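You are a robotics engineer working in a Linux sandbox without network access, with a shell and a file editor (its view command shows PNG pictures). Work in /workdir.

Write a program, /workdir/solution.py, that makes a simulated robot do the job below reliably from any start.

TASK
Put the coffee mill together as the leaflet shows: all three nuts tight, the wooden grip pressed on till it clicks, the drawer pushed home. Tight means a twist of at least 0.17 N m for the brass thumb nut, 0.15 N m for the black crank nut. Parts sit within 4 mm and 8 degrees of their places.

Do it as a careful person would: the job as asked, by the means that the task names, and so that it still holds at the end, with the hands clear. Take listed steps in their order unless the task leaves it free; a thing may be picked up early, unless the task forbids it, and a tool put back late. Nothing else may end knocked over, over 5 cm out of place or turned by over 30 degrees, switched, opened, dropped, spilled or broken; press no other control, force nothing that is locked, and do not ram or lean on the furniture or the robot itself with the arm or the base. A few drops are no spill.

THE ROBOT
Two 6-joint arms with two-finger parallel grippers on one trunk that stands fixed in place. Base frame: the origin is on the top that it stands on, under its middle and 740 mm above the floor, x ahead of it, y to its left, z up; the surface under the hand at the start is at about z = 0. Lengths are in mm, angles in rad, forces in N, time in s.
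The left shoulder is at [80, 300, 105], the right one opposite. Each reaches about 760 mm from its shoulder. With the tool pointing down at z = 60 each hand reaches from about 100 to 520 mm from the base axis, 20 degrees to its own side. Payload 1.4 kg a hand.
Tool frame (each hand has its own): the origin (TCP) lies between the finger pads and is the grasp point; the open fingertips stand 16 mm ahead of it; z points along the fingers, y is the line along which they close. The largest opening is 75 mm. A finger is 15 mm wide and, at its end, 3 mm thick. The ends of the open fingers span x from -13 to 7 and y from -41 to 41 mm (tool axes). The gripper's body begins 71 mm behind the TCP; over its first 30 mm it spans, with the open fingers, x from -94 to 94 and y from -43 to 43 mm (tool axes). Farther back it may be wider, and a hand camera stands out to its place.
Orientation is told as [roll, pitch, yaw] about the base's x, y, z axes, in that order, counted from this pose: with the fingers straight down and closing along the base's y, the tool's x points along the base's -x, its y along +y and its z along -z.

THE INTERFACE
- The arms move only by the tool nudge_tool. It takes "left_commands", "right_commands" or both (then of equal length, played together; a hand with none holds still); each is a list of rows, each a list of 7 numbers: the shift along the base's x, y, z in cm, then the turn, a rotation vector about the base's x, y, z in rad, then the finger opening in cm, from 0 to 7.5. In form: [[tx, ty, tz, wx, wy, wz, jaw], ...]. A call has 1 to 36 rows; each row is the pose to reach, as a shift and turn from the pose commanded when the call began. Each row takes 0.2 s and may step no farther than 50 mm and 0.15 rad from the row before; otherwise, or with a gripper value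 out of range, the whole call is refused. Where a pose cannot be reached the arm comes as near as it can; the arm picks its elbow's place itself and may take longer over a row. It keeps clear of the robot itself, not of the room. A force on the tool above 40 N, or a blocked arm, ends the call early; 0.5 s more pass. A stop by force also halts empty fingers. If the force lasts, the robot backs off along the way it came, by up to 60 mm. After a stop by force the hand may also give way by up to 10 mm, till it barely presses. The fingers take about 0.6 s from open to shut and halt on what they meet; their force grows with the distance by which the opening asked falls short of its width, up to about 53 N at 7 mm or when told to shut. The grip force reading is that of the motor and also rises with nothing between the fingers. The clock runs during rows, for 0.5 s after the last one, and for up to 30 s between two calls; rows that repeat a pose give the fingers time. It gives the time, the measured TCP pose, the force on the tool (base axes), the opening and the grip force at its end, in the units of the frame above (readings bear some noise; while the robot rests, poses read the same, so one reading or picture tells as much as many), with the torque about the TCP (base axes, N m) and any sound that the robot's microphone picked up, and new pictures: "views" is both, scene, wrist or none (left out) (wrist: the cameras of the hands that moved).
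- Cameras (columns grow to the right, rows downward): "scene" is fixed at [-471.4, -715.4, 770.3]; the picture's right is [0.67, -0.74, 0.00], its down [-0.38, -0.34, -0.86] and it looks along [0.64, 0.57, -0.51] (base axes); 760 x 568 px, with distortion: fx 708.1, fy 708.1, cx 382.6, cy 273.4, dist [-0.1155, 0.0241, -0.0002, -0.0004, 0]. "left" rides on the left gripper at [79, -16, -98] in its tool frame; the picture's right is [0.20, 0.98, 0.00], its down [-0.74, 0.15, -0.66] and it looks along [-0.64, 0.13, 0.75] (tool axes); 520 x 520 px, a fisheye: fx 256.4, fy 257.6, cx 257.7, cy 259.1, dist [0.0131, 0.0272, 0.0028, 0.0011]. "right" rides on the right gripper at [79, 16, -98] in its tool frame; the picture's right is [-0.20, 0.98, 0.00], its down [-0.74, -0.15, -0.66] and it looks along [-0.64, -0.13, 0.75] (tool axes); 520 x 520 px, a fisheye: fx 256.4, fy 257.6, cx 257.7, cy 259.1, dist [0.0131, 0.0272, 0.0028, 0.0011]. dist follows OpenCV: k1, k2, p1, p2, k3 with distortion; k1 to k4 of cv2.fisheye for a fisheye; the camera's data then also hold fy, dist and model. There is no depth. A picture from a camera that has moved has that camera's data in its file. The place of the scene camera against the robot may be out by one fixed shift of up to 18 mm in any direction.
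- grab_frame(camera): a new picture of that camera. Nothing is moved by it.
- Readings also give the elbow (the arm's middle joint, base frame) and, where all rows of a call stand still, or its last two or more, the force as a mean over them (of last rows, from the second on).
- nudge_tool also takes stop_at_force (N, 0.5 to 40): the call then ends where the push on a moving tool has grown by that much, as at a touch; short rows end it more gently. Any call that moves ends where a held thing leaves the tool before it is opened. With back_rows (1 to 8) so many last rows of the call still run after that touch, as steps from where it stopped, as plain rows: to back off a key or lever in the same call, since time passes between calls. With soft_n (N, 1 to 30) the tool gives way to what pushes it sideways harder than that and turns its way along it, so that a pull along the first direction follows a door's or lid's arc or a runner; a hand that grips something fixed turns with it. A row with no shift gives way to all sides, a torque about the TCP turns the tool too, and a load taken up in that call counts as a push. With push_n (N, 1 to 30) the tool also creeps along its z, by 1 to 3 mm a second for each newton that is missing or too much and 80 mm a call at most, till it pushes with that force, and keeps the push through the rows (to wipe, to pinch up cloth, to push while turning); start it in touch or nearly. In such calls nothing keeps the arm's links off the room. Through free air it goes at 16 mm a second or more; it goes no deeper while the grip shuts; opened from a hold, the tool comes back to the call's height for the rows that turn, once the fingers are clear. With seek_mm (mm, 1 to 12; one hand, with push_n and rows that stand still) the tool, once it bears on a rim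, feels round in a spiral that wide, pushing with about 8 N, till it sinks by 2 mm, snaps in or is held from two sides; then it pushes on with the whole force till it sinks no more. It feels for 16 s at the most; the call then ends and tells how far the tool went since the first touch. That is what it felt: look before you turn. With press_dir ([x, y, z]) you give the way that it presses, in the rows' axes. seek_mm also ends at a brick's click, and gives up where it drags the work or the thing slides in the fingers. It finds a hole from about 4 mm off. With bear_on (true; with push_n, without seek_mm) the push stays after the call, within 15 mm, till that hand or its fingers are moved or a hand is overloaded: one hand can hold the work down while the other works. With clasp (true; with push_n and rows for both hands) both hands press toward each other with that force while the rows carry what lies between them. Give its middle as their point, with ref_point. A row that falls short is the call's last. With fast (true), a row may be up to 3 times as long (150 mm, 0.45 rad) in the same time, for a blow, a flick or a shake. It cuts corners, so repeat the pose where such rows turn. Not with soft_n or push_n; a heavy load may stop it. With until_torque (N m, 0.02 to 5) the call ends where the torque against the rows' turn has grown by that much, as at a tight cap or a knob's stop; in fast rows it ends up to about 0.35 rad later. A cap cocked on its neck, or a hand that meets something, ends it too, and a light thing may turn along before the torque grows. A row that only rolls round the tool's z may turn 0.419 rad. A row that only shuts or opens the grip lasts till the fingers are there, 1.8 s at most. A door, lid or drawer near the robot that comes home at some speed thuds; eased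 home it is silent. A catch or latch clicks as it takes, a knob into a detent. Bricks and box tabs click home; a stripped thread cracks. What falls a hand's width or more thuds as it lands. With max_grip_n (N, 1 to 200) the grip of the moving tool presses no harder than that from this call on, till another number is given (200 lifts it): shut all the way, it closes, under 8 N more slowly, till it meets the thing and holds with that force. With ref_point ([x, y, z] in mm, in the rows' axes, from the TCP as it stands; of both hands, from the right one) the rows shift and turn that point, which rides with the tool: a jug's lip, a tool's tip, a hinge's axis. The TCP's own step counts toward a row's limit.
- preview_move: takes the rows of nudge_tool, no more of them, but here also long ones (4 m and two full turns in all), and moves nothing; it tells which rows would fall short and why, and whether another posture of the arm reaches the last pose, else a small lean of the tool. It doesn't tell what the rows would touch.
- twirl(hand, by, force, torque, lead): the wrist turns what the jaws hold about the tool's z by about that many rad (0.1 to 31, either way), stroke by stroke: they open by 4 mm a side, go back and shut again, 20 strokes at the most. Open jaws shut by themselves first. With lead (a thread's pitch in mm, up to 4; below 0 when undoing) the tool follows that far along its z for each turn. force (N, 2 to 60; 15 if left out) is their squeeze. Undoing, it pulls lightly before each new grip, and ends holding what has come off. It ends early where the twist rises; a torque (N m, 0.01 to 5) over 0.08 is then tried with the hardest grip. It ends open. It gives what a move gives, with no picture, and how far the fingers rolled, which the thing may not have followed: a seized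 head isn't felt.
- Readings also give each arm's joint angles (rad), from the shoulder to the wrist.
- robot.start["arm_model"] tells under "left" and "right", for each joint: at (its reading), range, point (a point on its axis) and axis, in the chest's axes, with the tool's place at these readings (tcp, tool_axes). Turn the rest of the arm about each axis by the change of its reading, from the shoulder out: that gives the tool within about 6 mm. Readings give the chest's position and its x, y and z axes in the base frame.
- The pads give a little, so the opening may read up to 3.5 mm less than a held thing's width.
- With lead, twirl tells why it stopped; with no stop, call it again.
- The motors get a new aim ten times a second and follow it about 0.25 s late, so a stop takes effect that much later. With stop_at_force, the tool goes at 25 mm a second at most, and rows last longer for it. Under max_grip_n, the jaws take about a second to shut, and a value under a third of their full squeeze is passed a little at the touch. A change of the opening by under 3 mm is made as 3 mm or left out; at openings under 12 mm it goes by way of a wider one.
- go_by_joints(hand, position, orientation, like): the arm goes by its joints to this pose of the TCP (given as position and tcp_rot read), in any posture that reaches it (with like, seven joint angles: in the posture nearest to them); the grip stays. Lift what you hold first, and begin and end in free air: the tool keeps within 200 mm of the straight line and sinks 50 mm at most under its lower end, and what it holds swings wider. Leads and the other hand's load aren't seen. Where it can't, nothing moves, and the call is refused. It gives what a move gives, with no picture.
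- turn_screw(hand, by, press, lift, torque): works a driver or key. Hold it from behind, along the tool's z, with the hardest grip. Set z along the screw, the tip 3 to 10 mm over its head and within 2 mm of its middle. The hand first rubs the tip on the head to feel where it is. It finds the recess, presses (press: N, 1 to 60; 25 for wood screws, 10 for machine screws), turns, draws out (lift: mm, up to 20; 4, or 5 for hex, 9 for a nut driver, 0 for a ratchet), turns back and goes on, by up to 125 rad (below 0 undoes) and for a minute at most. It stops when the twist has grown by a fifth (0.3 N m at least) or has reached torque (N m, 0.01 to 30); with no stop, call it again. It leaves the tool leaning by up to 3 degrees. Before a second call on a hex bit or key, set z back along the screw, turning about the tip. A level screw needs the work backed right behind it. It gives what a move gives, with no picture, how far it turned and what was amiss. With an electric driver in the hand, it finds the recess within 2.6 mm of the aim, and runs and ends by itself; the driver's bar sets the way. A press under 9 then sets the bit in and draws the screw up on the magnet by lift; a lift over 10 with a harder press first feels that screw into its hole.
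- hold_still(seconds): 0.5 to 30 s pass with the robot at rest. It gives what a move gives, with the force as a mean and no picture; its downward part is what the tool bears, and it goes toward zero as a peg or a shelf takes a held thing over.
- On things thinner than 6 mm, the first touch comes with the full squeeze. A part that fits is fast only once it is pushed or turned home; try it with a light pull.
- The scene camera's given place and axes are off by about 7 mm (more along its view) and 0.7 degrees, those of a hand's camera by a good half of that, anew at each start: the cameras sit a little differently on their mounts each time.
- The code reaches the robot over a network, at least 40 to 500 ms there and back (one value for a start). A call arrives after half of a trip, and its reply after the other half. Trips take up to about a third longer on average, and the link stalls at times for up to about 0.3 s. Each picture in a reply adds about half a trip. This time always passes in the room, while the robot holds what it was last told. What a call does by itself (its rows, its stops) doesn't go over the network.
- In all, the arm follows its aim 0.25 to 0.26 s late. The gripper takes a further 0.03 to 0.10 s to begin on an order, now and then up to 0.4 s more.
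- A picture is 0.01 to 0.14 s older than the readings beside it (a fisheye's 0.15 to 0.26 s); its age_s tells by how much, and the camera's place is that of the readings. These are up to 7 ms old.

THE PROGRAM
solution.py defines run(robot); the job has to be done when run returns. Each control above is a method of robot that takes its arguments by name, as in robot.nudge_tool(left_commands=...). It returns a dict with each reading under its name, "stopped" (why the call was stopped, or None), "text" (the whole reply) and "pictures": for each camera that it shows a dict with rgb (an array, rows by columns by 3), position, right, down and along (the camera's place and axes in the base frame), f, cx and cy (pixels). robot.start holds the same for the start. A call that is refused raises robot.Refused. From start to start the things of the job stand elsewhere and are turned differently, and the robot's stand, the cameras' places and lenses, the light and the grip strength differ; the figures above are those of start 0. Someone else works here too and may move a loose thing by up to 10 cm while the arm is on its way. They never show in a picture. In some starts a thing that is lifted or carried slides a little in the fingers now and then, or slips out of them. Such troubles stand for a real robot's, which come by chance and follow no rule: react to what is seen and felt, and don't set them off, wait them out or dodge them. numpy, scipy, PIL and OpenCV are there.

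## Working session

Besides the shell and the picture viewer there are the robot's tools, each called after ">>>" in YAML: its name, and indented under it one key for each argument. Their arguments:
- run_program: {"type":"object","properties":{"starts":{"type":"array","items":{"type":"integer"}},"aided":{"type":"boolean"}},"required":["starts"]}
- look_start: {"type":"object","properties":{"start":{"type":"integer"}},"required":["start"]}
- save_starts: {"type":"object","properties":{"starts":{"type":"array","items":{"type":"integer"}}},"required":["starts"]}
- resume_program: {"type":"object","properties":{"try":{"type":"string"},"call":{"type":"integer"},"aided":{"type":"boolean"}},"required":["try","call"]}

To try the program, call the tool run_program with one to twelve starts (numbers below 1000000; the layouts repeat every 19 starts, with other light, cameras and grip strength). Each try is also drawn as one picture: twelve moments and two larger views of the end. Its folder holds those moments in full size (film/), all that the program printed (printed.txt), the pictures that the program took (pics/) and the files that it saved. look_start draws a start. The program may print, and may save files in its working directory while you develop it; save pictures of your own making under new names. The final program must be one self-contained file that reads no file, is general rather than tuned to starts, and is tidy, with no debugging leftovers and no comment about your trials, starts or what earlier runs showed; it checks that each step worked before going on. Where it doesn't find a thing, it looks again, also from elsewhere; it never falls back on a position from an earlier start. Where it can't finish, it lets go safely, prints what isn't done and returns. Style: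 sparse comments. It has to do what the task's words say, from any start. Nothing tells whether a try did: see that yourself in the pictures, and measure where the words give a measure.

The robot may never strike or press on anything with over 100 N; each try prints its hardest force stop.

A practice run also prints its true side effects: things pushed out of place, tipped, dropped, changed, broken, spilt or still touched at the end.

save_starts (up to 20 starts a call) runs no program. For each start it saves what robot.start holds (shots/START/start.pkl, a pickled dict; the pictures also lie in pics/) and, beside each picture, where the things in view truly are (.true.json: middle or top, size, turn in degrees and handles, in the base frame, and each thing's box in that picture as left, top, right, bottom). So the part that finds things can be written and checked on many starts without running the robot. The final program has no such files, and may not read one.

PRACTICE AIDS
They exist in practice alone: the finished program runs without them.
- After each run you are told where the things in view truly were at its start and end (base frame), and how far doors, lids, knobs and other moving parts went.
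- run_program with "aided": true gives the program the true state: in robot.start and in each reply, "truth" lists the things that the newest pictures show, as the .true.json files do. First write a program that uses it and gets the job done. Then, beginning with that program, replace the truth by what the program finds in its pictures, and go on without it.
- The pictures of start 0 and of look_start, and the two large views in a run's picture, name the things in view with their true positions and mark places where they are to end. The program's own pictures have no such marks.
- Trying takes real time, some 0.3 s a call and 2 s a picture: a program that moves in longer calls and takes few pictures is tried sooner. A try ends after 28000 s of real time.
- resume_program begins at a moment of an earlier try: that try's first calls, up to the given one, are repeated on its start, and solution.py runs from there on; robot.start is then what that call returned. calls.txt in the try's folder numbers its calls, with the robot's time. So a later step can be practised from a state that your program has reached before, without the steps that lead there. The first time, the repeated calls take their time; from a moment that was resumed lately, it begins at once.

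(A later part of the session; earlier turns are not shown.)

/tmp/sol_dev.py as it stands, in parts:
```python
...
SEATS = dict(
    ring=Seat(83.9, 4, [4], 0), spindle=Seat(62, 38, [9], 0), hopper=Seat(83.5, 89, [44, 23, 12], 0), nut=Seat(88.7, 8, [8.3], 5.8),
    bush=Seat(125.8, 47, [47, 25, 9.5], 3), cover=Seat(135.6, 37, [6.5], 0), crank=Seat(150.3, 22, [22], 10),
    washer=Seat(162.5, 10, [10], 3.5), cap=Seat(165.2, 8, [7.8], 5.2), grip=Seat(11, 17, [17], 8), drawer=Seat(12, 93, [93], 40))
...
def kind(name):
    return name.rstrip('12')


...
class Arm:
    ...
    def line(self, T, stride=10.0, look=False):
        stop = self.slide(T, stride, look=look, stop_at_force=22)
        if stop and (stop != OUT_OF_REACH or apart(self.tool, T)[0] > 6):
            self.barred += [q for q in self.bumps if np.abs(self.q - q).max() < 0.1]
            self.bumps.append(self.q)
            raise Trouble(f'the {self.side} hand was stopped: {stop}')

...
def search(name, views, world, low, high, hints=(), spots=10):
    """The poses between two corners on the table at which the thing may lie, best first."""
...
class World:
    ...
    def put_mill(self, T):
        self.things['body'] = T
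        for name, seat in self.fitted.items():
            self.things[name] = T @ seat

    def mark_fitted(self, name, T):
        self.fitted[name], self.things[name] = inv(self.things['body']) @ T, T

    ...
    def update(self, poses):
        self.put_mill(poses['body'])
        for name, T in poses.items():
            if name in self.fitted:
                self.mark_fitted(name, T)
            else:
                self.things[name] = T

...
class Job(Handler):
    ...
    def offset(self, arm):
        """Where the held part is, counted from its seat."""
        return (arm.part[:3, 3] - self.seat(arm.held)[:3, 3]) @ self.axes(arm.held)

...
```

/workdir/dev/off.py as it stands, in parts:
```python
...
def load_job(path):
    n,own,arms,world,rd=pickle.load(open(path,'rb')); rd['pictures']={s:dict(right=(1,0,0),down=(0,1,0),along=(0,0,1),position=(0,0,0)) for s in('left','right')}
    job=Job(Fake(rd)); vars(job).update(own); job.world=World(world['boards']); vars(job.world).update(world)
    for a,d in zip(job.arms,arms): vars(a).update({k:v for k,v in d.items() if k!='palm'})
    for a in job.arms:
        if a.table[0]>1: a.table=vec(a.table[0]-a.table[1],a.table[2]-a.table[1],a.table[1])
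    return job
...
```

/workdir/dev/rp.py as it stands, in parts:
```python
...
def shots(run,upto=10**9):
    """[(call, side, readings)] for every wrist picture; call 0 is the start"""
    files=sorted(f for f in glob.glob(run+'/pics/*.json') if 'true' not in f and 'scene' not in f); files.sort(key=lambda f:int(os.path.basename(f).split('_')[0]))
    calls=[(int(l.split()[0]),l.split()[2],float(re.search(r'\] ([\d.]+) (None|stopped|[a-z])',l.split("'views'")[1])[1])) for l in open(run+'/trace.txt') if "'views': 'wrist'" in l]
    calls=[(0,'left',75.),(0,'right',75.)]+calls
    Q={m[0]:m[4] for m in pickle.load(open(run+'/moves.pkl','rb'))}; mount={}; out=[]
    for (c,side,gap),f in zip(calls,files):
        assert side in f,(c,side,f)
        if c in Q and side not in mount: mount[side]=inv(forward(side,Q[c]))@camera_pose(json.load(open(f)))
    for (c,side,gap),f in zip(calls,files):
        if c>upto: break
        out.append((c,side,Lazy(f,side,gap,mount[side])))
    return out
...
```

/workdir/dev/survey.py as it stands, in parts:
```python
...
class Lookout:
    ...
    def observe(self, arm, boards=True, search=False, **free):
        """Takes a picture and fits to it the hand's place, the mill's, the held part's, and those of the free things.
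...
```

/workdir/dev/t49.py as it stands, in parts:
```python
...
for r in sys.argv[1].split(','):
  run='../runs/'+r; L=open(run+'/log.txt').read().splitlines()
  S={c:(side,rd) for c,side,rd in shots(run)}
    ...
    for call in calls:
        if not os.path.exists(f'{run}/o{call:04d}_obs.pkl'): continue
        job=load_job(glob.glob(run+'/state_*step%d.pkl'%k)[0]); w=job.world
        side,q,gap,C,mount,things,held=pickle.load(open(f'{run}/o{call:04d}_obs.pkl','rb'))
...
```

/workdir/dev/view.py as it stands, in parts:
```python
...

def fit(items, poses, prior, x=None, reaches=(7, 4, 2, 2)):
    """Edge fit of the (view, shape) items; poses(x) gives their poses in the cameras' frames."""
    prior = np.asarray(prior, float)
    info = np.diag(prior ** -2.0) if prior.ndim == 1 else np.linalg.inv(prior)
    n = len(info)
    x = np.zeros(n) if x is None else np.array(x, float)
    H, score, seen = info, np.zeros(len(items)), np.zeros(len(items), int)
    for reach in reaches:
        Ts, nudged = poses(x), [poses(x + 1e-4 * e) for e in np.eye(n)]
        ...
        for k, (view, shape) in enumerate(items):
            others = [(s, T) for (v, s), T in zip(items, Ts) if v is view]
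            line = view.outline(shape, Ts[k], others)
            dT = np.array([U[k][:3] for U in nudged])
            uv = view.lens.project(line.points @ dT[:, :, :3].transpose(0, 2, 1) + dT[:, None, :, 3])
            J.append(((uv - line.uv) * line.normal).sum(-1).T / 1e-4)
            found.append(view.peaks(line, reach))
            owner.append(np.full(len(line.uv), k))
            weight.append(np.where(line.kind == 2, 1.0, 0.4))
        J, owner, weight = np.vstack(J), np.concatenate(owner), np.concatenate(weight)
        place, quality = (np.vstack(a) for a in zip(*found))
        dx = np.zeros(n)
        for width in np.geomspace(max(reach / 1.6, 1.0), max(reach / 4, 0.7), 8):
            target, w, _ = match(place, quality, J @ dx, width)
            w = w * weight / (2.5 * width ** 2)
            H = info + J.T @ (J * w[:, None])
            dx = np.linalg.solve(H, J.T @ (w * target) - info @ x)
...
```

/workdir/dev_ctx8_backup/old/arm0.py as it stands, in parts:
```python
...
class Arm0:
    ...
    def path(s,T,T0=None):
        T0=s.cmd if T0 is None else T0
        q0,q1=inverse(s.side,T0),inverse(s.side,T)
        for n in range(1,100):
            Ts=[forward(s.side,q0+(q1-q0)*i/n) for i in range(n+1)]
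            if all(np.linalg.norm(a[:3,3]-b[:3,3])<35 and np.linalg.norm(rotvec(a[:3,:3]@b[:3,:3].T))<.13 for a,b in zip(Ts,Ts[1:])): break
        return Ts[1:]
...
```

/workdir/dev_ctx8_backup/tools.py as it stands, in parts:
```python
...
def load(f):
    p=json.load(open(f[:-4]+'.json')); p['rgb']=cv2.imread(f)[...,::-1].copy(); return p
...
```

```bash
cd /workdir/dev; cat > t51.py <<'E'
"""errors of the offsets against truth for variants of observe"""
from rp import *
import re
res={}
def tr(l):
    return [np.array(list(map(float,m))) for m in re.findall(r'\(\[([-\d.]+) ([-\d.]+) [-\d.]+\] \[([-\d.]+) [-\d.]+\] [-\d.]+ ([-\d.]+)\)',re.sub(r' +',' ',l))]
src=open('view.py').read()
variants={'plain':None,'focus110':'/ (1 + (np.linalg.norm(line.uv - (260, 200), axis=1) / 110) ** 2)','near':'/ (1 + (90 / line.far) ** 2)','both':'* 1.5 / (1 + (np.linalg.norm(line.uv - (260, 200), axis=1) / 110) ** 2) / (1 + (90 / line.far) ** 2)'}
fits={}
for n,t in variants.items():
    g=dict(globals()); exec(src[src.index('def fit('):].replace('1.0, 0.4))','1.0, 0.4) %s)'%(t or '')),g); fits[n]=g['fit']
for run in sorted(glob.glob('../runs/04[24]_start*')):
  if not os.path.exists(run+'/moves.pkl'): continue
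  L=open(run+'/log.txt').read().splitlines(); num=lambda l:int(l[1:l.index(']')]) if l[0]=='[' else -1
  try: S={c:(side,rd) for c,side,rd in shots(run)}
  except Exception: continue
  marks=[(num(l),int(l.split()[2])) for l in L if '=====' in l]+[(10**6,99)]
  for (a,k),(b,_) in zip(marks,marks[1:]):
    if k not in (4,5,6,9,10): continue
    seg=[l for l in L if a<num(l)<=b]
    if any('TROUBLE' in l for l in seg): continue
    ats=[l for l in seg if '   at [' in l][:1]; chk=[l for l in seg if '] check' in l]
    for l in ats:
        call=num(l)
        while call>num(l)-3 and not (os.path.exists(f'{run}/o{call:04d}_obs.pkl') and pickle.load(open(f'{run}/o{call:04d}_obs.pkl','rb'))[-1]): call-=1
        if not chk or not tr(l) or not tr(chk[-1]) or call==num(l)-3: continue
        side,q,gap,C,mount,things,held=pickle.load(open(f'{run}/o{call:04d}_obs.pkl','rb'))
        now=max(tr(l),key=lambda t:t[2]); fin=min(tr(chk[-1]),key=lambda t:np.hypot(*(t-now)[:2])); true=np.r_[(now-fin)[:2],now[2]-SEATS[kind(held)].height]
        logged=np.array(list(map(float,re.search(r'at \[([^\]]*)\]',l)[1].split())))
        res.setdefault((kind(held),'logged'),[]).append(logged-true)
        for n in variants:
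            job=load_job(glob.glob(run+'/state_*step%d.pkl'%k)[0]); w=job.world; fit=fits[n]
            arm=job.arms[side=='left']; job.readings.update(S[call][1]()); arm.fresh=True; arm.mount=mount
            w.put_mill(things['body']); w.things.pop(held,None)
            if 'crank' in things: w.mark_fitted('crank',things['crank'])
            arm.drift=np.eye(4); arm.held=held; arm.anchor=arm.grasp=inv(things[held])@C@inv(mount); arm.drift=C@inv(mount)@inv(arm.tool)
            o0=job.offset(arm); s=job.observe(arm,False).score
            res.setdefault((kind(held),n),[]).append(job.offset(arm)-o0+logged-true)
for key in sorted(res):
    E=np.array(res[key]); print(key,len(E),'rms xy %.2f max %.2f | z mean %.2f sd %.2f'%(np.sqrt((E[:,:2]**2).sum(1).mean()),np.hypot(*E[:,:2].T).max(),E[:,2].mean(),E[:,2].std()))
E
time ./py t51.py
```

```text
Traceback (most recent call last):
  File "/workdir/dev/t51.py", line 20, in <module>
    seg=[l for l in L if a<num(l)<=b]
                           ~~~^^^
  File "/workdir/dev/t51.py", line 14, in <lambda>
    L=open(run+'/log.txt').read().splitlines(); num=lambda l:int(l[1:l.index(']')]) if l[0]=='[' else -1
                                                                                       ~^^^
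IndexError: string index out of range

real	0m4.992s
user	0m4.868s
sys	0m0.108s
```

```bash
cd /workdir/dev; sed -i "s/if l\[0\]=='\[' else -1/if l[:1]=='[' else -1/" t51.py; time ./py t51.py
```

```text
('bush', 'both') 12 rms xy 1.13 max 1.72 | z mean 0.42 sd 0.89
('bush', 'focus110') 12 rms xy 1.13 max 1.72 | z mean 0.42 sd 0.89
('bush', 'logged') 12 rms xy 0.97 max 1.69 | z mean 0.34 sd 0.89
('bush', 'near') 12 rms xy 1.13 max 1.72 | z mean 0.42 sd 0.89
('bush', 'plain') 12 rms xy 1.13 max 1.72 | z mean 0.42 sd 0.89
('cap', 'both') 10 rms xy 1.99 max 2.92 | z mean 0.16 sd 0.82
('cap', 'focus110') 10 rms xy 1.99 max 2.92 | z mean 0.16 sd 0.82
('cap', 'logged') 10 rms xy 1.98 max 2.89 | z mean 0.17 sd 0.84
('cap', 'near') 10 rms xy 1.99 max 2.92 | z mean 0.16 sd 0.82
('cap', 'plain') 10 rms xy 1.99 max 2.92 | z mean 0.16 sd 0.82
('nut', 'both') 29 rms xy 0.95 max 1.80 | z mean 0.56 sd 0.80
('nut', 'focus110') 29 rms xy 0.95 max 1.80 | z mean 0.56 sd 0.80
('nut', 'logged') 29 rms xy 1.08 max 2.03 | z mean 0.22 sd 0.80
('nut', 'near') 29 rms xy 0.95 max 1.80 | z mean 0.56 sd 0.80
('nut', 'plain') 29 rms xy 0.95 max 1.80 | z mean 0.56 sd 0.80
('washer', 'both') 11 rms xy 12.45 max 40.73 | z mean -0.51 sd 0.73
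('washer', 'focus110') 11 rms xy 12.45 max 40.73 | z mean -0.51 sd 0.73
('washer', 'logged') 11 rms xy 12.56 max 41.08 | z mean -0.53 sd 0.69
('washer', 'near') 11 rms xy 12.45 max 40.73 | z mean -0.51 sd 0.73
('washer', 'plain') 11 rms xy 12.45 max 40.73 | z mean -0.51 sd 0.73
real	2m5.504s
user	2m5.055s
sys	0m0.292s
```

```bash
cd /workdir/dev; sed -i "s/fit=fits\[n\]/sys.modules['off'].fit=fits[n]/; s/^        res.setdefault((kind(held),'logged'),\[\]).append(logged-true)/        res.setdefault((kind(held),'logged'),[]).append(logged-true); T=C@inv(mount); held in ('cap','washer') and print(run[-3:],held,'true',true,'err',logged-true,'along crank',(logged-true)@things['crank'][:3,:2],'along hand',(logged-true)@unit(T[:3,2]*[1,1,0]),(logged-true)@T[:3,1], 'crank', change(things['body'],things['crank'])[:2])/" t51.py; time ./py t51.py
```

```text
t81 washer true [0.  0.  6.5] err [ 1.09  2.33 -0.22] along crank [ 2.01 -1.62] along hand 1.7220752988674641 1.9180131844035937 crank [-0.28  0.63]
t81 cap true [-1.   2.   7.8] err [-1.9  -1.73 -0.18] along crank [-1.2   2.26] along hand -1.514520799156338 2.026615870552896 crank [-0.06  0.07]
t82 washer true [2.  1.  7.5] err [ 0.91  1.16 -1.11] along crank [-1.37  0.32] along hand 1.4341520415544724 -0.3481294166624184 crank [1.28 0.33]
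t82 cap true [ 1.   0.  13.8] err [-0.47 -0.33  0.62] along crank [ 0.4  -0.38] along hand -0.3863031356582219 -0.4248831435605535 crank [-0.61  0.64]
t83 washer true [-3.   0.  13.5] err [ 0.1  -1.03 -0.28] along crank [1.03 0.21] along hand -0.9976435178291864 -0.2693919778349716 crank [ 0.21 -0.68]
t84 washer true [1.  0.  7.5] err [-0.13  2.36 -1.64] along crank [-2.33 -0.29] along hand 2.3192991064068007 0.4493788687831231 crank [ 0.1  -0.63]
t84 cap true [0.  1.  9.8] err [-1.71 -0.62  0.73] along crank [ 0.66 -1.68] along hand -0.27304811892563596 1.7952295996374674 crank [ 0.02 -0.36]
t85 washer true [-1.   0.  13.5] err [-0.95  0.56 -0.36] along crank [ 0.73 -0.84] along hand 0.8839371710859346 0.7008913240036392 crank [-0.56 -0.36]
t85 cap true [ 0.   1.  14.8] err [ 1.18 -0.97 -0.84] along crank [-0.72  1.29] along hand 1.4112027088972592 -0.704254095845434 crank [-0.91 -0.33]
t86 washer true [ 2.   1.  16.5] err [-2.37  2.05 -0.73] along crank [ 3.03 -0.96] along hand 0.6296301709107045 3.072892126067199 crank [-0.92  0.67]
t86 cap true [ 0.  -1.  13.8] err [ 0.76  2.76 -0.61] along crank [ 0.41 -2.83] along hand 2.8462162564405764 -0.2541670440671121 crank [-0.65  0.3 ]
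t88 washer true [-2.   5.  10.5] err [ 0.74 -0.27  0.1 ] along crank [ 0.65 -0.45] along hand -0.3227150554085643 -0.7162509923501276 crank [0.89 0.16]
t88 cap true [ 2.   1.  13.8] err [-0.86 -1.4  -0.57] along crank [-1.08 -1.19] along hand -0.7366295882239218 -1.475191973788754 crank [ 0.51 -0.38]
144 washer true [-2.  -2.  15.5] err [ 1.63  0.71 -1.54] along crank [-1.61 -0.42] along hand 1.74451768540081 0.34357095639514335 crank [-0.57 -0.14]
144 cap true [ 0.  -2.  12.8] err [-0.16  1.79 -0.11] along crank [-0.14 -1.79] along hand 1.7762980868869216 -0.2238646417048523 crank [-0.83 -0.54]
145 washer true [ 0.   0.  14.5] err [-0.18  1.25 -0.54] along crank [-1.26  0.06] along hand 1.2541650324113014 -0.1407904068074319 crank [ 0.72 -0.21]
148 washer true [3.  1.  5.5] err [-1.81  3.58 -0.41] along crank [ 2.03 -3.49] along hand 3.282560271702897 2.2883343930015543 crank [0.06 0.21]
148 cap true [ 0.  -4.  13.8] err [1.52 1.25 0.39] along crank [-1.48 -1.33] along hand 1.298242378316205 1.4362615803458452 crank [-0.82  0.69]
150 washer true [-21.   42.    5.5] err [ 22.05 -34.66   0.91] along crank [-7.51 40.4 ] along hand -39.996115158883015 -7.920449813058704 crank [-0.54  0.44]
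150 cap true [-1.   2.  12.8] err [-0.1  -2.89  0.04] along crank [1.17 2.64] along hand -2.8877575462219367 0.182412407629795 crank [-0.73 -0.51]
151 cap true [-1.   1.  12.8] err [0.15 0.3  2.21] along crank [-0.38  0.03] along hand 0.26589674429326593 -0.16718532143610565 crank [ 0.07 -1.03]
('bush', 'both') 12 rms xy 1.13 max 1.71 | z mean 0.43 sd 0.88
('bush', 'focus110') 12 rms xy 1.14 max 1.70 | z mean 0.43 sd 0.88
('bush', 'logged') 12 rms xy 0.97 max 1.69 | z mean 0.34 sd 0.89
('bush', 'near') 12 rms xy 1.14 max 1.71 | z mean 0.45 sd 0.89
('bush', 'plain') 12 rms xy 1.13 max 1.72 | z mean 0.42 sd 0.89
('cap', 'both') 10 rms xy 1.97 max 2.99 | z mean 0.17 sd 0.79
('cap', 'focus110') 10 rms xy 1.99 max 3.01 | z mean 0.18 sd 0.80
('cap', 'logged') 10 rms xy 1.98 max 2.89 | z mean 0.17 sd 0.84
('cap', 'near') 10 rms xy 1.99 max 2.93 | z mean 0.17 sd 0.83
('cap', 'plain') 10 rms xy 1.99 max 2.92 | z mean 0.16 sd 0.82
('nut', 'both') 29 rms xy 0.97 max 1.88 | z mean 0.53 sd 0.79
('nut', 'focus110') 29 rms xy 0.98 max 1.88 | z mean 0.52 sd 0.79
('nut', 'logged') 29 rms xy 1.08 max 2.03 | z mean 0.22 sd 0.80
('nut', 'near') 29 rms xy 0.96 max 1.83 | z mean 0.56 sd 0.80
('nut', 'plain') 29 rms xy 0.95 max 1.80 | z mean 0.56 sd 0.80
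('washer', 'both') 11 rms xy 12.51 max 40.94 | z mean -0.53 sd 0.75
('washer', 'focus110') 11 rms xy 12.52 max 40.96 | z mean -0.53 sd 0.73
('washer', 'logged') 11 rms xy 12.56 max 41.08 | z mean -0.53 sd 0.69
('washer', 'near') 11 rms xy 12.48 max 40.83 | z mean -0.49 sd 0.73
('washer', 'plain') 11 rms xy 12.45 max 40.73 | z mean -0.51 sd 0.73
real	1m53.096s
user	1m52.798s
sys	0m0.256s
```

```bash
cd /workdir/dev; seg(){ a=$(grep "===== $2 " ../runs/044_start$1/log.txt | sed 's/^\[\([0-9]*\)\].*/\1/'); b=$(grep "===== $(($2+1)) " ../runs/044_start$1/log.txt | sed 's/^\[\([0-9]*\)\].*/\1/'); ./lg 044_start$1 ${3:-130} $a ${b:-9999} | grep -v "HELD UP\|checkpoint\|=====\|guesses\|locate"; }; declare -f seg > seg.sh; seg 145 6 | tail -n +3 | head -60; echo; seg 151 6 | grep -v "sink\|cross" | head -40
```

```text
[304] plan bush left 6.27 29.87 30 [ 4.2 0. 24.28]
[308] gripped bush 22.80 23.90 [ 0.66 -1.13 -1.25][ 0.2 -0.1 -0.6]
[308] in hand [-0.11 0.32 0.23][-0.4 -0.8 -1.2] 0.45
[311] at mill 0.55
[312] watch right [ 23.21 -174.14 -1.13] [-0.2 0.08 -0.98]
[312] cross [0.6 0.7] [ 1.68 -0.59 -3.09][ 0.5 -1.7 0.4] -3.54
[313] at [ 2.64 -0.09 53.78] 0.39 [1.90 0 1.50] [([275 174 187] [178 197] -42 2)]
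[314] peck 47 [3.34 0.69] [ 2.24 0.02 46.11] None
[315] sink 46.11 44.30 None
[316] sink 44.30 42.80 None
[317] sink 42.80 43.21 None
[318] at [ 2.39 0.84 31.03] 0.06 [-0.80 0.30 0.90] [([275 175 165] [156 174] -42 2)]
[319] peck 25 [2.69 0.56] [ 2.59 -1.18 25.83] None
[320] at [ 3.28 0.14 25.58] 0.13 [1.80 0.20 1.40] [([275 174 159] [150 168] -41 2)]
[321] peck 25 [2.69 0.56] [ 1.6 0.85 23.47] None
[322] sink 23.47 21.47 None
[323] sink 21.47 21.07 None
[324] at [ 0.35 -1.43 16.84] 0.08 [1.10 1.20 1.70] [([273 173 150] [141 159] -41 2)]
[325] peck 9.50 [0. 0.] [-0.87 -0.25 8.75] None
[326] sink 8.75 7.75 None
[327] at [-0.39 -0.2 7.28] 0.59 [2.20 2 1.30] [([271 174 141] [132 150] -42 3)]
[328] push on 9.50 [0. 0.] [0.75 0.39 6.67] None
[329] at [ 0.18 -0.33 6.88] 0.61 [-0.40 1.70 3] [([272 174 140] [131 150] -41 3)]
[330] peck 9.50 [0. 0.] [ 0.4 -1.34 8.68] None
[331] sink 8.68 7.88 None
[333] cross [0.6 0.65] [-0.54 0.03 0.75][ 0.2 -0.1 0.2] 0.92
[333] at [ 0.58 -1.62 7.45] 0.56 [0.30 5.30 6.40] [([272 173 142] [133 151] -41 3)]
[334] push on 9.50 [0. 0.] [ 0.58 -1.45 7.15] None
[335] at [ 0.49 -1.51 7.23] 0.70 [-1.10 5.10 5.80] [([272 173 142] [132 151] -41 3)]
[336] peck 9.50 [-0.52 0.48] [-0.48 -0.35 7.74] None
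[337] sink 7.74 6.94 None
[338] at [-0.07 -1.08 6.8 ] 1 [1.30 3.10 5.20] [([272 173 141] [132 150] -42 3)]
[339] push on 9.50 [0. 0.] [ 0.18 -1.12 6.59] None
[341] cross [0.56 0.64] [-0.1 -0.21 -0.06][ 0.2 -0.4 0.2] -0.01
[341] at [ 0.5 -0.89 6.6 ] 0.63 [-2.50 2.60 3.70] [([272 173 141] [132 150] -41 3)]
[342] peck 9.50 [0.57 0.74] [ 0.51 -0.3 6.88] None
[343] sink 6.88 6.28 None
[344] at [ 0.24 -0.58 6.31] 0.25 [-0.20 4.60 5.70] [([272 173 141] [132 150] -42 3)]
[345] push on 9.50 [0. 0.] [ 0.22 -0.41 6.02] None
[346] at [ 0.35 -0.5 6.25] 0.65 [-0.40 3.60 7.30] [([272 174 141] [131 150] -41 3)]
[347] peck 9.50 [ 0.97 -0.62] [ 1.29 -3.43 9.94] None
[349] cross [0.58 0.62] [-0.26 -0.03 -0.22][ 0.1 -1.2 0.1] -0.03
[349] at [ 1.32 -3.35 9.66] 0.52 [-0.30 2.80 5.80] [([273 171 144] [135 153] -41 2)]
[350] peck 9.50 [-0.5 2.58] [-1.15 0.48 8.03] None
[351] sink 8.03 6.75 None
[352] sink 6.75 6.26 None
[353] at [ 0.46 -0.32 6.11] 1.26 [-2 0.50 3.60] [([272 174 140] [131 150] -41 3)]
[354] push on 9.50 [-0.17 1.37] [-0.06 -0.76 5.9 ] None
[355] at [ 0.45 -0.18 5.84] 0.79 [-2.30 3.60 2.60] [([272 174 140] [131 150] -41 3)]
[356] peck 9.50 [1.22 1.87] [0.7 0.9 7.63] None
[357] sink 7.63 4.74 None
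[358] sink 4.74 3.55 None
[359] sink 3.55 3.55 None
[361] cross [0.51 0.68] [-0.24 -0.07 -0.18][-0. -1. 0.] -0.01
[361] at [0.08 0.45 3.23] 0.94 [1 2.40 3.20] [([272 174 138] [128 147] -41 2)]
[364] check bush 0.81 [ 0.15 -0.05 1.88] 1.46 [([272 174 135] [126 143] -41 0)]

[310] check nut2 0.53 [ 0.23 -0.53 0.52] 0.79 [([241 82 98] [89 108] 138 0) ([319 190 98] [89 108] 20 0)]
[313] spindle top [-7.32 0.05] [([280 136 118] [62 173] -141 0) ([280 136 49] [0 97] 10 0)]
[315] plan bush right 6.90 40.27 40 [ 5.92 0. 23.39]
[319] gripped bush 22.20 23.90 [ 2.29 2.47 -0.09][ 0.7 -0.7 0.5]
[319] in hand [3.56 0.23 0.7 ][-0.7 0.5 0.2] -0.53
[322] at mill 0.67
[323] watch left [-73.53 160.36 5.15] [-0.18 -0.03 -0.98]
[324] at [-7.63 2.17 49.1 ] 0.42 [0.20 -1.10 -2.90] [([273 139 184] [175 193] -15 2)]
[325] peck 47 [-7.52 0.18] [-5.33 1.63 45.53] None
[327] at [-4.83 6.28 45.73] 2.11 [3 2 4.20] [([275 143 181] [172 190] -15 2)]
[328] peck 47 [-8.86 -2.32] [-6.91 -1.73 44.56] None
[330] at [-8.04 -1.14 39.62] 2.56 [3.50 -4.70 9.50] [([272 136 175] [166 184] -15 1)]
[331] at [-8.16 -1.08 40.29] 2.37 [-4.50 -4.40 -2] [([272 136 176] [167 185] -15 1)]
[333] at [-8.35 -0.95 40.46] 2.73 [-3 -4.30 -1.10] [([272 136 176] [167 185] -15 1)]
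[334] at [-8.49 -0.05 44.75] 2.58 [-2.60 -1.80 -0.50] [([272 137 180] [171 189] -15 1)]
[335] at [-10.5 0.15 41.6 ] 2.47 [5 -5.50 11] [([270 137 177] [169 186] -15 1)]
[336] at [-11.35 -0.23 42.14] 2.26 [-2.80 -4.80 -0.70] [([269 137 178] [169 187] -15 1)]
[338] at [-11.56 -0.2 42.21] 2.76 [1.40 -2.50 2.60] [([269 137 178] [169 187] -15 2)]
[339] at [-12.83 0.09 44.14] 2.86 [-3.10 -3.30 -2.20] [([268 137 180] [171 189] -15 2)]
[340] at [-12.81 0.58 42.65] 2.53 [-3.40 -8.80 5.20] [([268 138 179] [170 187] -15 2)]
[341] at [-12.76 1.29 43.99] 2.01 [-4.10 -3.70 -1.90] [([268 138 180] [171 189] -15 1)]
[342] at [-8.04 3.23 37.82] 1.49 [-0.20 -0.50 2.20] [([272 140 173] [165 182] -15 1)]
[343] at [-6.29 3.41 41.91] 1.17 [-4.60 -3.90 -2.10] [([274 140 177] [169 186] -15 1)]
[344] at [-6.76 7.39 37.84] 2.43 [1.90 1.10 6] [([274 144 173] [165 182] -15 1)]
[345] at [-6.33 6.91 38. ] 2.13 [-3.30 -3.10 -1.40] [([274 143 173] [165 182] -15 1)]
[346] at [-10.57 4.02 37.8 ] 2.16 [3.30 3.60 5.90] [([269 140 174] [165 182] -14 0)]
[347] at [-10. 1.74 38.63] 1.51 [-4.10 -3.80 -0.90] [([270 139 174] [166 183] -14 1)]
[348] at [-7.99 1.85 37.87] 1.41 [-2.80 -1.80 2] [([272 139 173] [165 182] -15 1)]
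[349] at [-6.7 1.17 39.61] 0.86 [-3.70 -2.90 -1.90] [([273 138 175] [166 184] -15 2)]
[350] at [-7.75 6.32 38.05] 2.56 [3.80 2.10 6.10] [([273 143 174] [165 182] -14 1)]
[351] at [-7.37 5.14 38.1 ] 1.90 [-1.30 0.40 0.80] [([273 142 174] [165 182] -15 0)]
[352] at [-9.85 4.92 37.95] 2.62 [3.50 3.10 5.20] [([270 142 174] [165 182] -14 1)]
[353] at [-10.08 2.22 37.82] 1.66 [-2.20 -1.40 -0.50] [([270 139 174] [165 182] -14 0)]
[354] at [-8.16 5.72 37.94] 2.47 [-3.20 -2.10 2.70] [([272 142 174] [165 182] -15 0)]
[355] at [-7.71 3.61 38.12] 1.57 [-3.70 -3.10 -2.20] [([273 140 174] [165 182] -15 1)]
[356] at [-9.03 6.19 37.89] 2.47 [0.70 0.20 2.60] [([271 143 174] [165 182] -14 1)]
[357] at [-9.14 4.57 37.83] 1.64 [-2.10 -2.90 -1.70] [([271 142 174] [165 182] -15 0)]
[358] at [-9.07 4.22 37.85] 2 [-4.20 -3.20 2.60] [([271 141 174] [165 182] -14 0)]
[359] at [-7.41 3.34 40.31] 1.41 [-4.90 -4 -2.20] [([273 140 176] [167 184] -15 1)]
[360] at [-4.94 6.63 37.73] 1.83 [-2.30 -2 1.50] [([275 143 173] [165 182] -15 1)]
```

```bash
cd /workdir/dev; wc -l $(for m in $(cat modules.txt); do echo $m.py; done); cat arm.py
```

```text
   122 kin.py
    27 cam.py
   147 solids.py
   163 view.py
   133 parts.py
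   346 arm.py
   108 calib.py
   213 find.py
    87 world.py
   174 plan.py
   361 survey.py
   184 handle.py
   641 job.py
  2706 total
class Trouble(Exception):
    """A step did not go as planned."""


def finger_balls():
    z = vec(16, 11, -12, -54, -71)
    far, inner, outer = vec(-2, -7, -29, -66, -94), vec(0, 0, 1, 3.5, 4), vec(3, 3.5, 7.5, 25, 25)
    balls = []
    for h in (14.3, 9.5, 4, -2, -9, -17, -26, -36, -47, -59, -68):
        x0, y0, y1 = (np.interp(-h, -z, a) for a in (far, inner, outer))
        r = (y1 - y0) / 2
        for x in np.linspace(x0 + r, 7 - r * 0.8, int((7 - x0) / (r + 4)) + 1):
            balls.append((x, y0 + r, h, r))
    return np.array(balls)


FINGER_BALLS = finger_balls()
PALM_BALLS = np.array([(x, y, -84, 16) for x in (-72, -44, -14, -4) for y in (-48, -24, 0, 24, 48)]
                      + [(-44, 0, z, 35) for z in (-110, -140, -170)] + [(-80, 0, -112, 24)])
BASES = [block(22, 98, y - 102, y + 102, 0, 62) for y in (-300, 300)]
OUT_OF_REACH = 'out of reach'
JOINT_PLAY = vec(2, 3, 3, 9, 8, 10) / 1000
JOINT_STIFFNESS = vec(200, 200, 220, 11, 10, 10)
CALIBRATION_SPREAD = np.r_[0.01, 0.01, [0.045] * 4, 14, 4, 7, [0.008] * 3, 0.003, 0.007, 0.01, 0.015, [1.0] * 3, [0.005] * 3]


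def carry(T, balls):
    return np.c_[apply(T, balls[:, :3]), balls[:, 3]]


def hand_balls(gap, palm=PALM_BALLS):
    one = FINGER_BALLS + [0, gap / 2, 0, 0]
    return np.vstack([one, one * [1, -1, 1, 1], palm])


def skeleton(side, q):
    """Points on the joints' axes and the axes, from the base out."""
    A, foot = rz(q[0]), shoulder(side)
    hub = foot + 20 * A[:, 0]
    elbow = hub + A @ ry(q[1]) @ vec(0, 0, 264)
    pitch = elbow + A @ ry(q[1] + q[2]) @ vec(-60, 0, 245)
    B = A @ ry(q[1] + q[2] + q[3])
    return np.array([foot, hub, elbow, pitch, pitch + 74 * B[:, 2]]), np.array([UP, A[:, 1], A[:, 1], A[:, 1], B[:, 0]])


def weight_torques(side, q):
    points, axes = skeleton(side, q)
    masses = vec(1.3, 1.0, 0.45, 1.1)
    middles = np.vstack([(points[1:4] + points[2:5]) / 2, apply(forward(side, q), (-38, 0, -120))])
    moments = np.cumsum((masses[:, None] * middles)[::-1], 0)[::-1] - np.cumsum(masses[::-1])[::-1, None] * points[1:]
    return 9.81e-3 * (moments[:, 0] * axes[1:, 1] - moments[:, 1] * axes[1:, 0])


def give(side, q, force):
    """How far the commands must lead the soft joints for the tool to push with a force."""
    points, axes = skeleton(side, q)
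    T = forward(side, q)
    arms = T[:3, 3] - np.vstack([points, points[4]])
    return np.cross(np.vstack([axes, T[:3, 2]]), arms) @ force / 1000 / JOINT_STIFFNESS


def real_pose(side, q, theta, torques=None):
    """Where the tool really is at these readings: joint offsets, base error, sag and tool error."""
    q = q + theta[:6]
    q[1:5] += theta[12:16] * (weight_torques(side, q - theta[:6]) if torques is None else torques)
    return moved(forward(side, q) @ pose(rot(theta[19:22]), theta[16:19]), theta[6:12], shoulder(side))


def apart(A, B):
    return np.linalg.norm(A[:3, 3] - B[:3, 3]), np.linalg.norm(rotvec(A[:3, :3] @ B[:3, :3].T))


def shifted(T, d):
    return pose(T[:3, :3], T[:3, 3] + d)


def change(A, B):
    return np.r_[B[:3, 3] - A[:3, 3], rotvec(B[:3, :3] @ A[:3, :3].T)]


class Arm:
    """One arm. All moves are made as changes from where the tool is read to be."""

    def __init__(self, robot, side, readings):
        self.robot, self.side, self.readings = robot, side, readings
        self.theta = np.zeros(len(CALIBRATION_SPREAD))
        pictures = readings['pictures']
        #D pictures = pictures if side in pictures else {side: dict(right=(1, 0, 0), down=(0, 1, 0), along=(0, 0, 1), position=(0, 0, 0))}
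        self.mount = inv(read_pose(readings, side)) @ camera_pose(pictures[side])
        self.table = vec(-0.2, -0.165, 4.83)
        self.drift, self.lead, self.order, self.jaw = np.eye(4), np.zeros(6), None, 75.0
        self.held, self.grasp, self.anchor, self.width = None, np.eye(4), np.eye(4), 0.0
        self.reply, self.seen, self.fresh, self.sounds, self.lost = readings, None, False, [], {}
        self.neighbours, self.bumps, self.barred = Obstacles(BASES), [], []
        eye = vec(79, 16 if side == 'right' else -16, -98)
        self.palm = np.vstack([PALM_BALLS, [(*(eye + [4, 0, -8]), 24), (45, eye[1] * 0.7, -120, 12), (15, eye[1] * 0.4, -125, 12)]])

    def get(self, name):
        return self.readings[f'{self.side}_{name}']

    @property
    def q(self):
        q = inverse(self.side, read_pose(self.readings, self.side))
        return read_joints(self.readings, self.side) if q is None else q

    @property
    def base(self):
        return moved(np.eye(4), self.theta[6:12], shoulder(self.side))

    @property
    def tool(self):
        return self.real(self.q)

    @property
    def part(self):
        return self.tool @ inv(self.grasp)

    @property
    def gap(self):
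        return self.get('finger_gap')

    def real(self, q):
        return self.drift @ real_pose(self.side, q, self.theta)

    def solve(self, T):
        """Joint readings at which the tool really is at T, or None."""
        th = self.theta
        q = inverse(self.side, inv(self.drift @ self.base) @ T @ inv(pose(rot(th[19:22]), th[16:19])))
        if q is None:
            return None
        q = q - th[:6]
        q[1:5] -= th[12:16] * weight_torques(self.side, q)
        return q

    def reach(self, T):
        """Like solve, but at the end of a joint's range the tool leans instead."""
        q, low, high = self.solve(T), Q_LOW + 0.015, Q_HIGH - 0.015
        if margin(q) > 0.015:
            return q
        found = least_squares(lambda q: change(self.real(q), T) * np.repeat([1, 12], 3), np.clip(self.q, low, high), bounds=(low, high))
        if np.linalg.norm(found.fun) > 4:
            raise Trouble(f'the {self.side} arm cannot reach there')
        return found.x

    def link_balls(self, q):
        p, axes = skeleton(self.side, q)
        forearm = p[2] + np.linspace((-60, 0, 45), (-60, 0, 245), 6) @ (rz(q[0]) @ ry(q[1] + q[2])).T
        return np.c_[np.vstack([p[2], forearm, p[4] - np.outer((0, 48, 70), axes[4])]), [52, 40, 38, 36, 36, 38, 42, 42, 41, 39]]

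    def body_clearance(self, q, balls, obstacles):
        """How far the links keep from the obstacles, and balls that ride with the hand from the robot itself."""
        p, hand = skeleton(self.side, q)[0], carry(forward(self.side, q), balls)
        spine = np.vstack([np.linspace(p[0] - [0, 0, 90], p[0], 4), np.linspace(p[1], p[2], 8)[:-2]])
        own = np.linalg.norm(hand[:, None, :3] - spine, axis=2) - hand[:, 3:] - np.r_[[44] * 5, [34] * 5]
        links = self.link_balls(q)
        return min(own.min(), self.neighbours.clearance(hand, 25), obstacles.clearance(links), self.neighbours.clearance(links, 25))

    def clearance(self, q, obstacles):
        balls = hand_balls(self.gap if self.held else self.jaw, self.palm)
        if self.held:
            balls = np.vstack([balls, carry(inv(self.grasp), load_balls(kind(self.held)))])
        return min(obstacles.clearance(carry(self.real(q), balls)), self.body_clearance(q, balls, obstacles))

    def bulk(self, q, gap):
        """The arm as an obstacle for the other one."""
        p, hand = skeleton(self.side, q)[0], carry(self.real(q), hand_balls(gap, self.palm)) + [0, 0, 0, 6]
        balls = np.vstack([np.c_[np.linspace(p[1], p[2], 6), [44] * 6], self.link_balls(q), hand])
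        return [post(r, z - r, z + r, x, y) for x, y, z, r in balls] + [post(55, 0, 150, *p[0, :2])]

    def play(self, changes, look=False, **options):
        """Runs changes of the commanded pose as rows. Returns why it stopped early, or None."""
        before, self.fresh = np.zeros(6), False
        for first in range(0, len(changes), 36):
            rows = [[*map(float, (x[:3] - before[:3]) / 10), *map(float, rotvec(rot(x[3:]) @ rot(-before[3:]))), float(self.jaw / 10)]
                    for x in changes[first:first + 36]]
            views = 'wrist' if look and first + 36 >= len(changes) else 'none'
            reply = self.robot.nudge_tool(**{self.side + '_commands': rows}, views=views, **options)
            self.readings.update(reply)
            self.reply = reply
            self.sounds.append(reply.get('heard') or '')
            if self.held and self.gap < self.width * 0.6:
                name, self.lost[self.held], self.held = self.held, self.part, None
                raise Trouble(f'the {LABELS[kind(name)]} slipped out of the fingers')
            if any(words in reply['text'] for words in ("robot's body", 'leant on', 'was blocked')):
                self.barred.append(self.q)
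            if reply['stopped'] or any('out of reach' in key for key in reply):
                return reply['stopped'] or OUT_OF_REACH
            before = changes[first + len(rows) - 1]
        self.fresh = look
        return None

    def follow(self, path, look=False, push=None, **options):
        """Runs through joint readings, taking up each joint's play where it turns round.

        A path that ends in touch comes with the force to push with."""
        q = self.q
        lead = self.lead if self.order is None else self.order - q
        #D q0 = q
        orders = [q + lead]
        for goal in [step for a, b in zip([q, *path], path) for step in self.between(a, b, 38, 0.12)]:
            lead, q = np.clip(lead + 8 * (goal - q), -JOINT_PLAY, JOINT_PLAY), goal
            orders.append(q + lead + (0 if push is None else give(self.side, q, push)))
        start = forward(self.side, orders[0])
        changes = [change(start, forward(self.side, q)) for a, b in zip(orders, orders[1:]) for q in self.between(a, b, 47, 0.145)]
        self.order = None
        stop = self.play(changes + changes[-1:] * look, look, **options)
        #D _moves.append((_calls[0], self.side, np.array([q0, *path]), np.array(orders), self.q, self.lead, push, stop, options, self.held))
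        self.lead = np.zeros(6) if stop else np.clip(orders[-1] - self.q, -JOINT_PLAY, JOINT_PLAY)
        self.order = None if stop or push is None else orders[-1]
        return stop

    def trace(self, poses, **options):
        return self.follow([self.reach(T) for T in poses], **options)

    def slide(self, T, stride=10.0, via=(), **options):
        """Moves in straight lines to T. Returns why it stopped early, or None."""
        poses = []
        for start, end in zip([self.tool, *via], [*via, T]):
            x = change(start, end)
            n = int(max(np.linalg.norm(x[:3]) / stride, np.linalg.norm(x[3:]) * 120 / min(stride, 14))) + 1
            poses += [moved(start, x * k / n) for k in range(1, n + 1)]
        return self.trace(poses, **options)

    def line(self, T, stride=10.0, look=False):
        stop = self.slide(T, stride, look=look, stop_at_force=22)
        if stop and (stop != OUT_OF_REACH or apart(self.tool, T)[0] > 6):
            self.barred += [q for q in self.bumps if np.abs(self.q - q).max() < 0.1]
            self.bumps.append(self.q)
            raise Trouble(f'the {self.side} hand was stopped: {stop}')

    def settle(self, T, near=0.8, tries=3):
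        for _ in range(tries):
            far, angle = apart(self.tool, T)
            if far > near or angle > 0.03:
                self.line(T)

    def swing(self, centre, angle, sink=0.0, step=0.11, **options):
        """Turns the hand about the upright through a point."""
        start, n = self.tool, int(abs(angle) / step) + 1
        return self.trace([moved(start, vec(0, 0, -sink, 0, 0, angle) * k / n, centre) for k in range(1, n + 1)], **options)

    def stay(self, look=False, **options):
        return self.play([np.zeros(6)] * 2, look, **options)

    def hold(self, name, grasp):
        self.held, self.grasp, self.anchor, self.width = name, grasp, grasp, self.gap

    def bear(self, force, **options):
        """Builds up a push on what the tool touches, or takes it off."""
        return self.follow([self.q] * 2, push=force, **options)

    def release(self, room):
        if self.order is not None and (np.abs(self.order - self.q) > 1.5 * JOINT_PLAY).any():
            self.bear(None)
        self.held = None
        self.set_jaw(min(self.gap + 2 * room, 75))

    def set_jaw(self, opening, force=None, look=False):
        self.jaw = opening
        self.stay(look, **({'max_grip_n': force} if force else {}))

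    def between(self, q0, q1, stride=35.0, swing=0.115):
        n = 1
        while True:
            path = np.linspace(q0, q1, n + 1)
            poses = [forward(self.side, q) for q in path]
            worst = max(max(d / stride, a / swing) for d, a in map(apart, poses, poses[1:]))
            if worst <= 1:
                return list(path[1:])
            n = max(n + 1, int(n * worst))

    def route(self, goal, obstacles, room=14.0):
        """Joint waypoints to the goal that keep clear, or None."""
        start = self.q
        ends = [min(room, self.clearance(q, obstacles) - 1.5) for q in (start, goal)]
        places, least = [self.real(q)[:3, 3] for q in (start, goal)], min(margin(start), margin(goal), 0) - 0.02

        def free(a, b):
            n = int(np.abs(b - a) @ [22, 22, 18, 14, 12, 8]) + 2
            for u in sorted(np.linspace(0, 1, n), key=lambda u: abs(u - 0.5)):
                q = a + (b - a) * u
                p = forward(self.side, q)[:3, 3]
                need = min(room, *(e + max(np.linalg.norm(p - c) - 25, 0) / 6 for e, c in zip(ends, places)))
                if margin(q) < least or self.clearance(q, obstacles) < need:
                    return False
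            return True

        def raised(q, up):
            T = shifted(self.real(q), UP * up)
            for tilt in np.arange(0, 0.9, 0.1):
                high = self.solve(pose(rot(-tilt * rz(q[0])[:, 1]) @ T[:3, :3], T[:3, 3]))
                if margin(high) > 0:
                    return high
            return q

        if free(start, goal):
            return [goal]
        for up0, up1 in ((40, 40), (90, 40), (40, 90), (90, 90), (150, 60), (60, 150), (150, 150), (220, 220)):
            a, b = raised(start, up0), raised(goal, up1)
            if free(start, a) and free(b, goal) and free(a, b):
                return [a, b, goal]
        random = np.random.default_rng(0)
        trees = [[[start]], [[goal]]]
        for k in range(300):
            mine, other = trees[k % 2], trees[1 - k % 2]
            base = mine[random.integers(len(mine))]
            q = raised(base[-1], random.uniform(0, 90)) + random.normal(size=6) * random.choice([0.03, 0.1, 0.3])
            if margin(q) > 0 and free(base[-1], q):
                mine.append(base + [q])
                near = min(other, key=lambda branch: np.abs(branch[-1] - q).sum())
                if free(q, near[-1]):
                    way = mine[-1] + near[::-1]
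                    return (way if k % 2 == 0 else way[::-1])[1:]
        return None

    def travel(self, goal, obstacles, look=False):
        way = self.route(goal, obstacles) if margin(goal) > -0.04 else None
        if way is None:
            raise Trouble(f'there is no free way for the {self.side} arm')
        path = [self.q]
        for q in way:
            path += self.between(path[-1], q)
        stop = self.follow(path[1:-1] + self.between(path[-2], goal, 12, 0.06), look)
        if stop and (stop != OUT_OF_REACH or np.abs(self.q - goal).max() > 0.04):
            self.barred.append(goal)
            raise Trouble(f'the {self.side} arm was stopped on its way: {stop}')

    def snap(self):
        if not (self.fresh and self.side in self.readings['pictures']):
            self.stay(look=True)
        self.fresh = False
        return self.view()

    def view(self):
        view = View(self.readings['pictures'][self.side], self.tool @ self.mount)
        view.arm, view.q, view.gap = self, self.q, self.gap
        return view

    def prepare(self, view):
        view.C = self.real(view.q) @ self.mount
        view.mask_hand(self.mount, view.gap)
        self.table = view.balance(self.table)
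        return view

    def picture(self):
        return self.prepare(self.snap())
```

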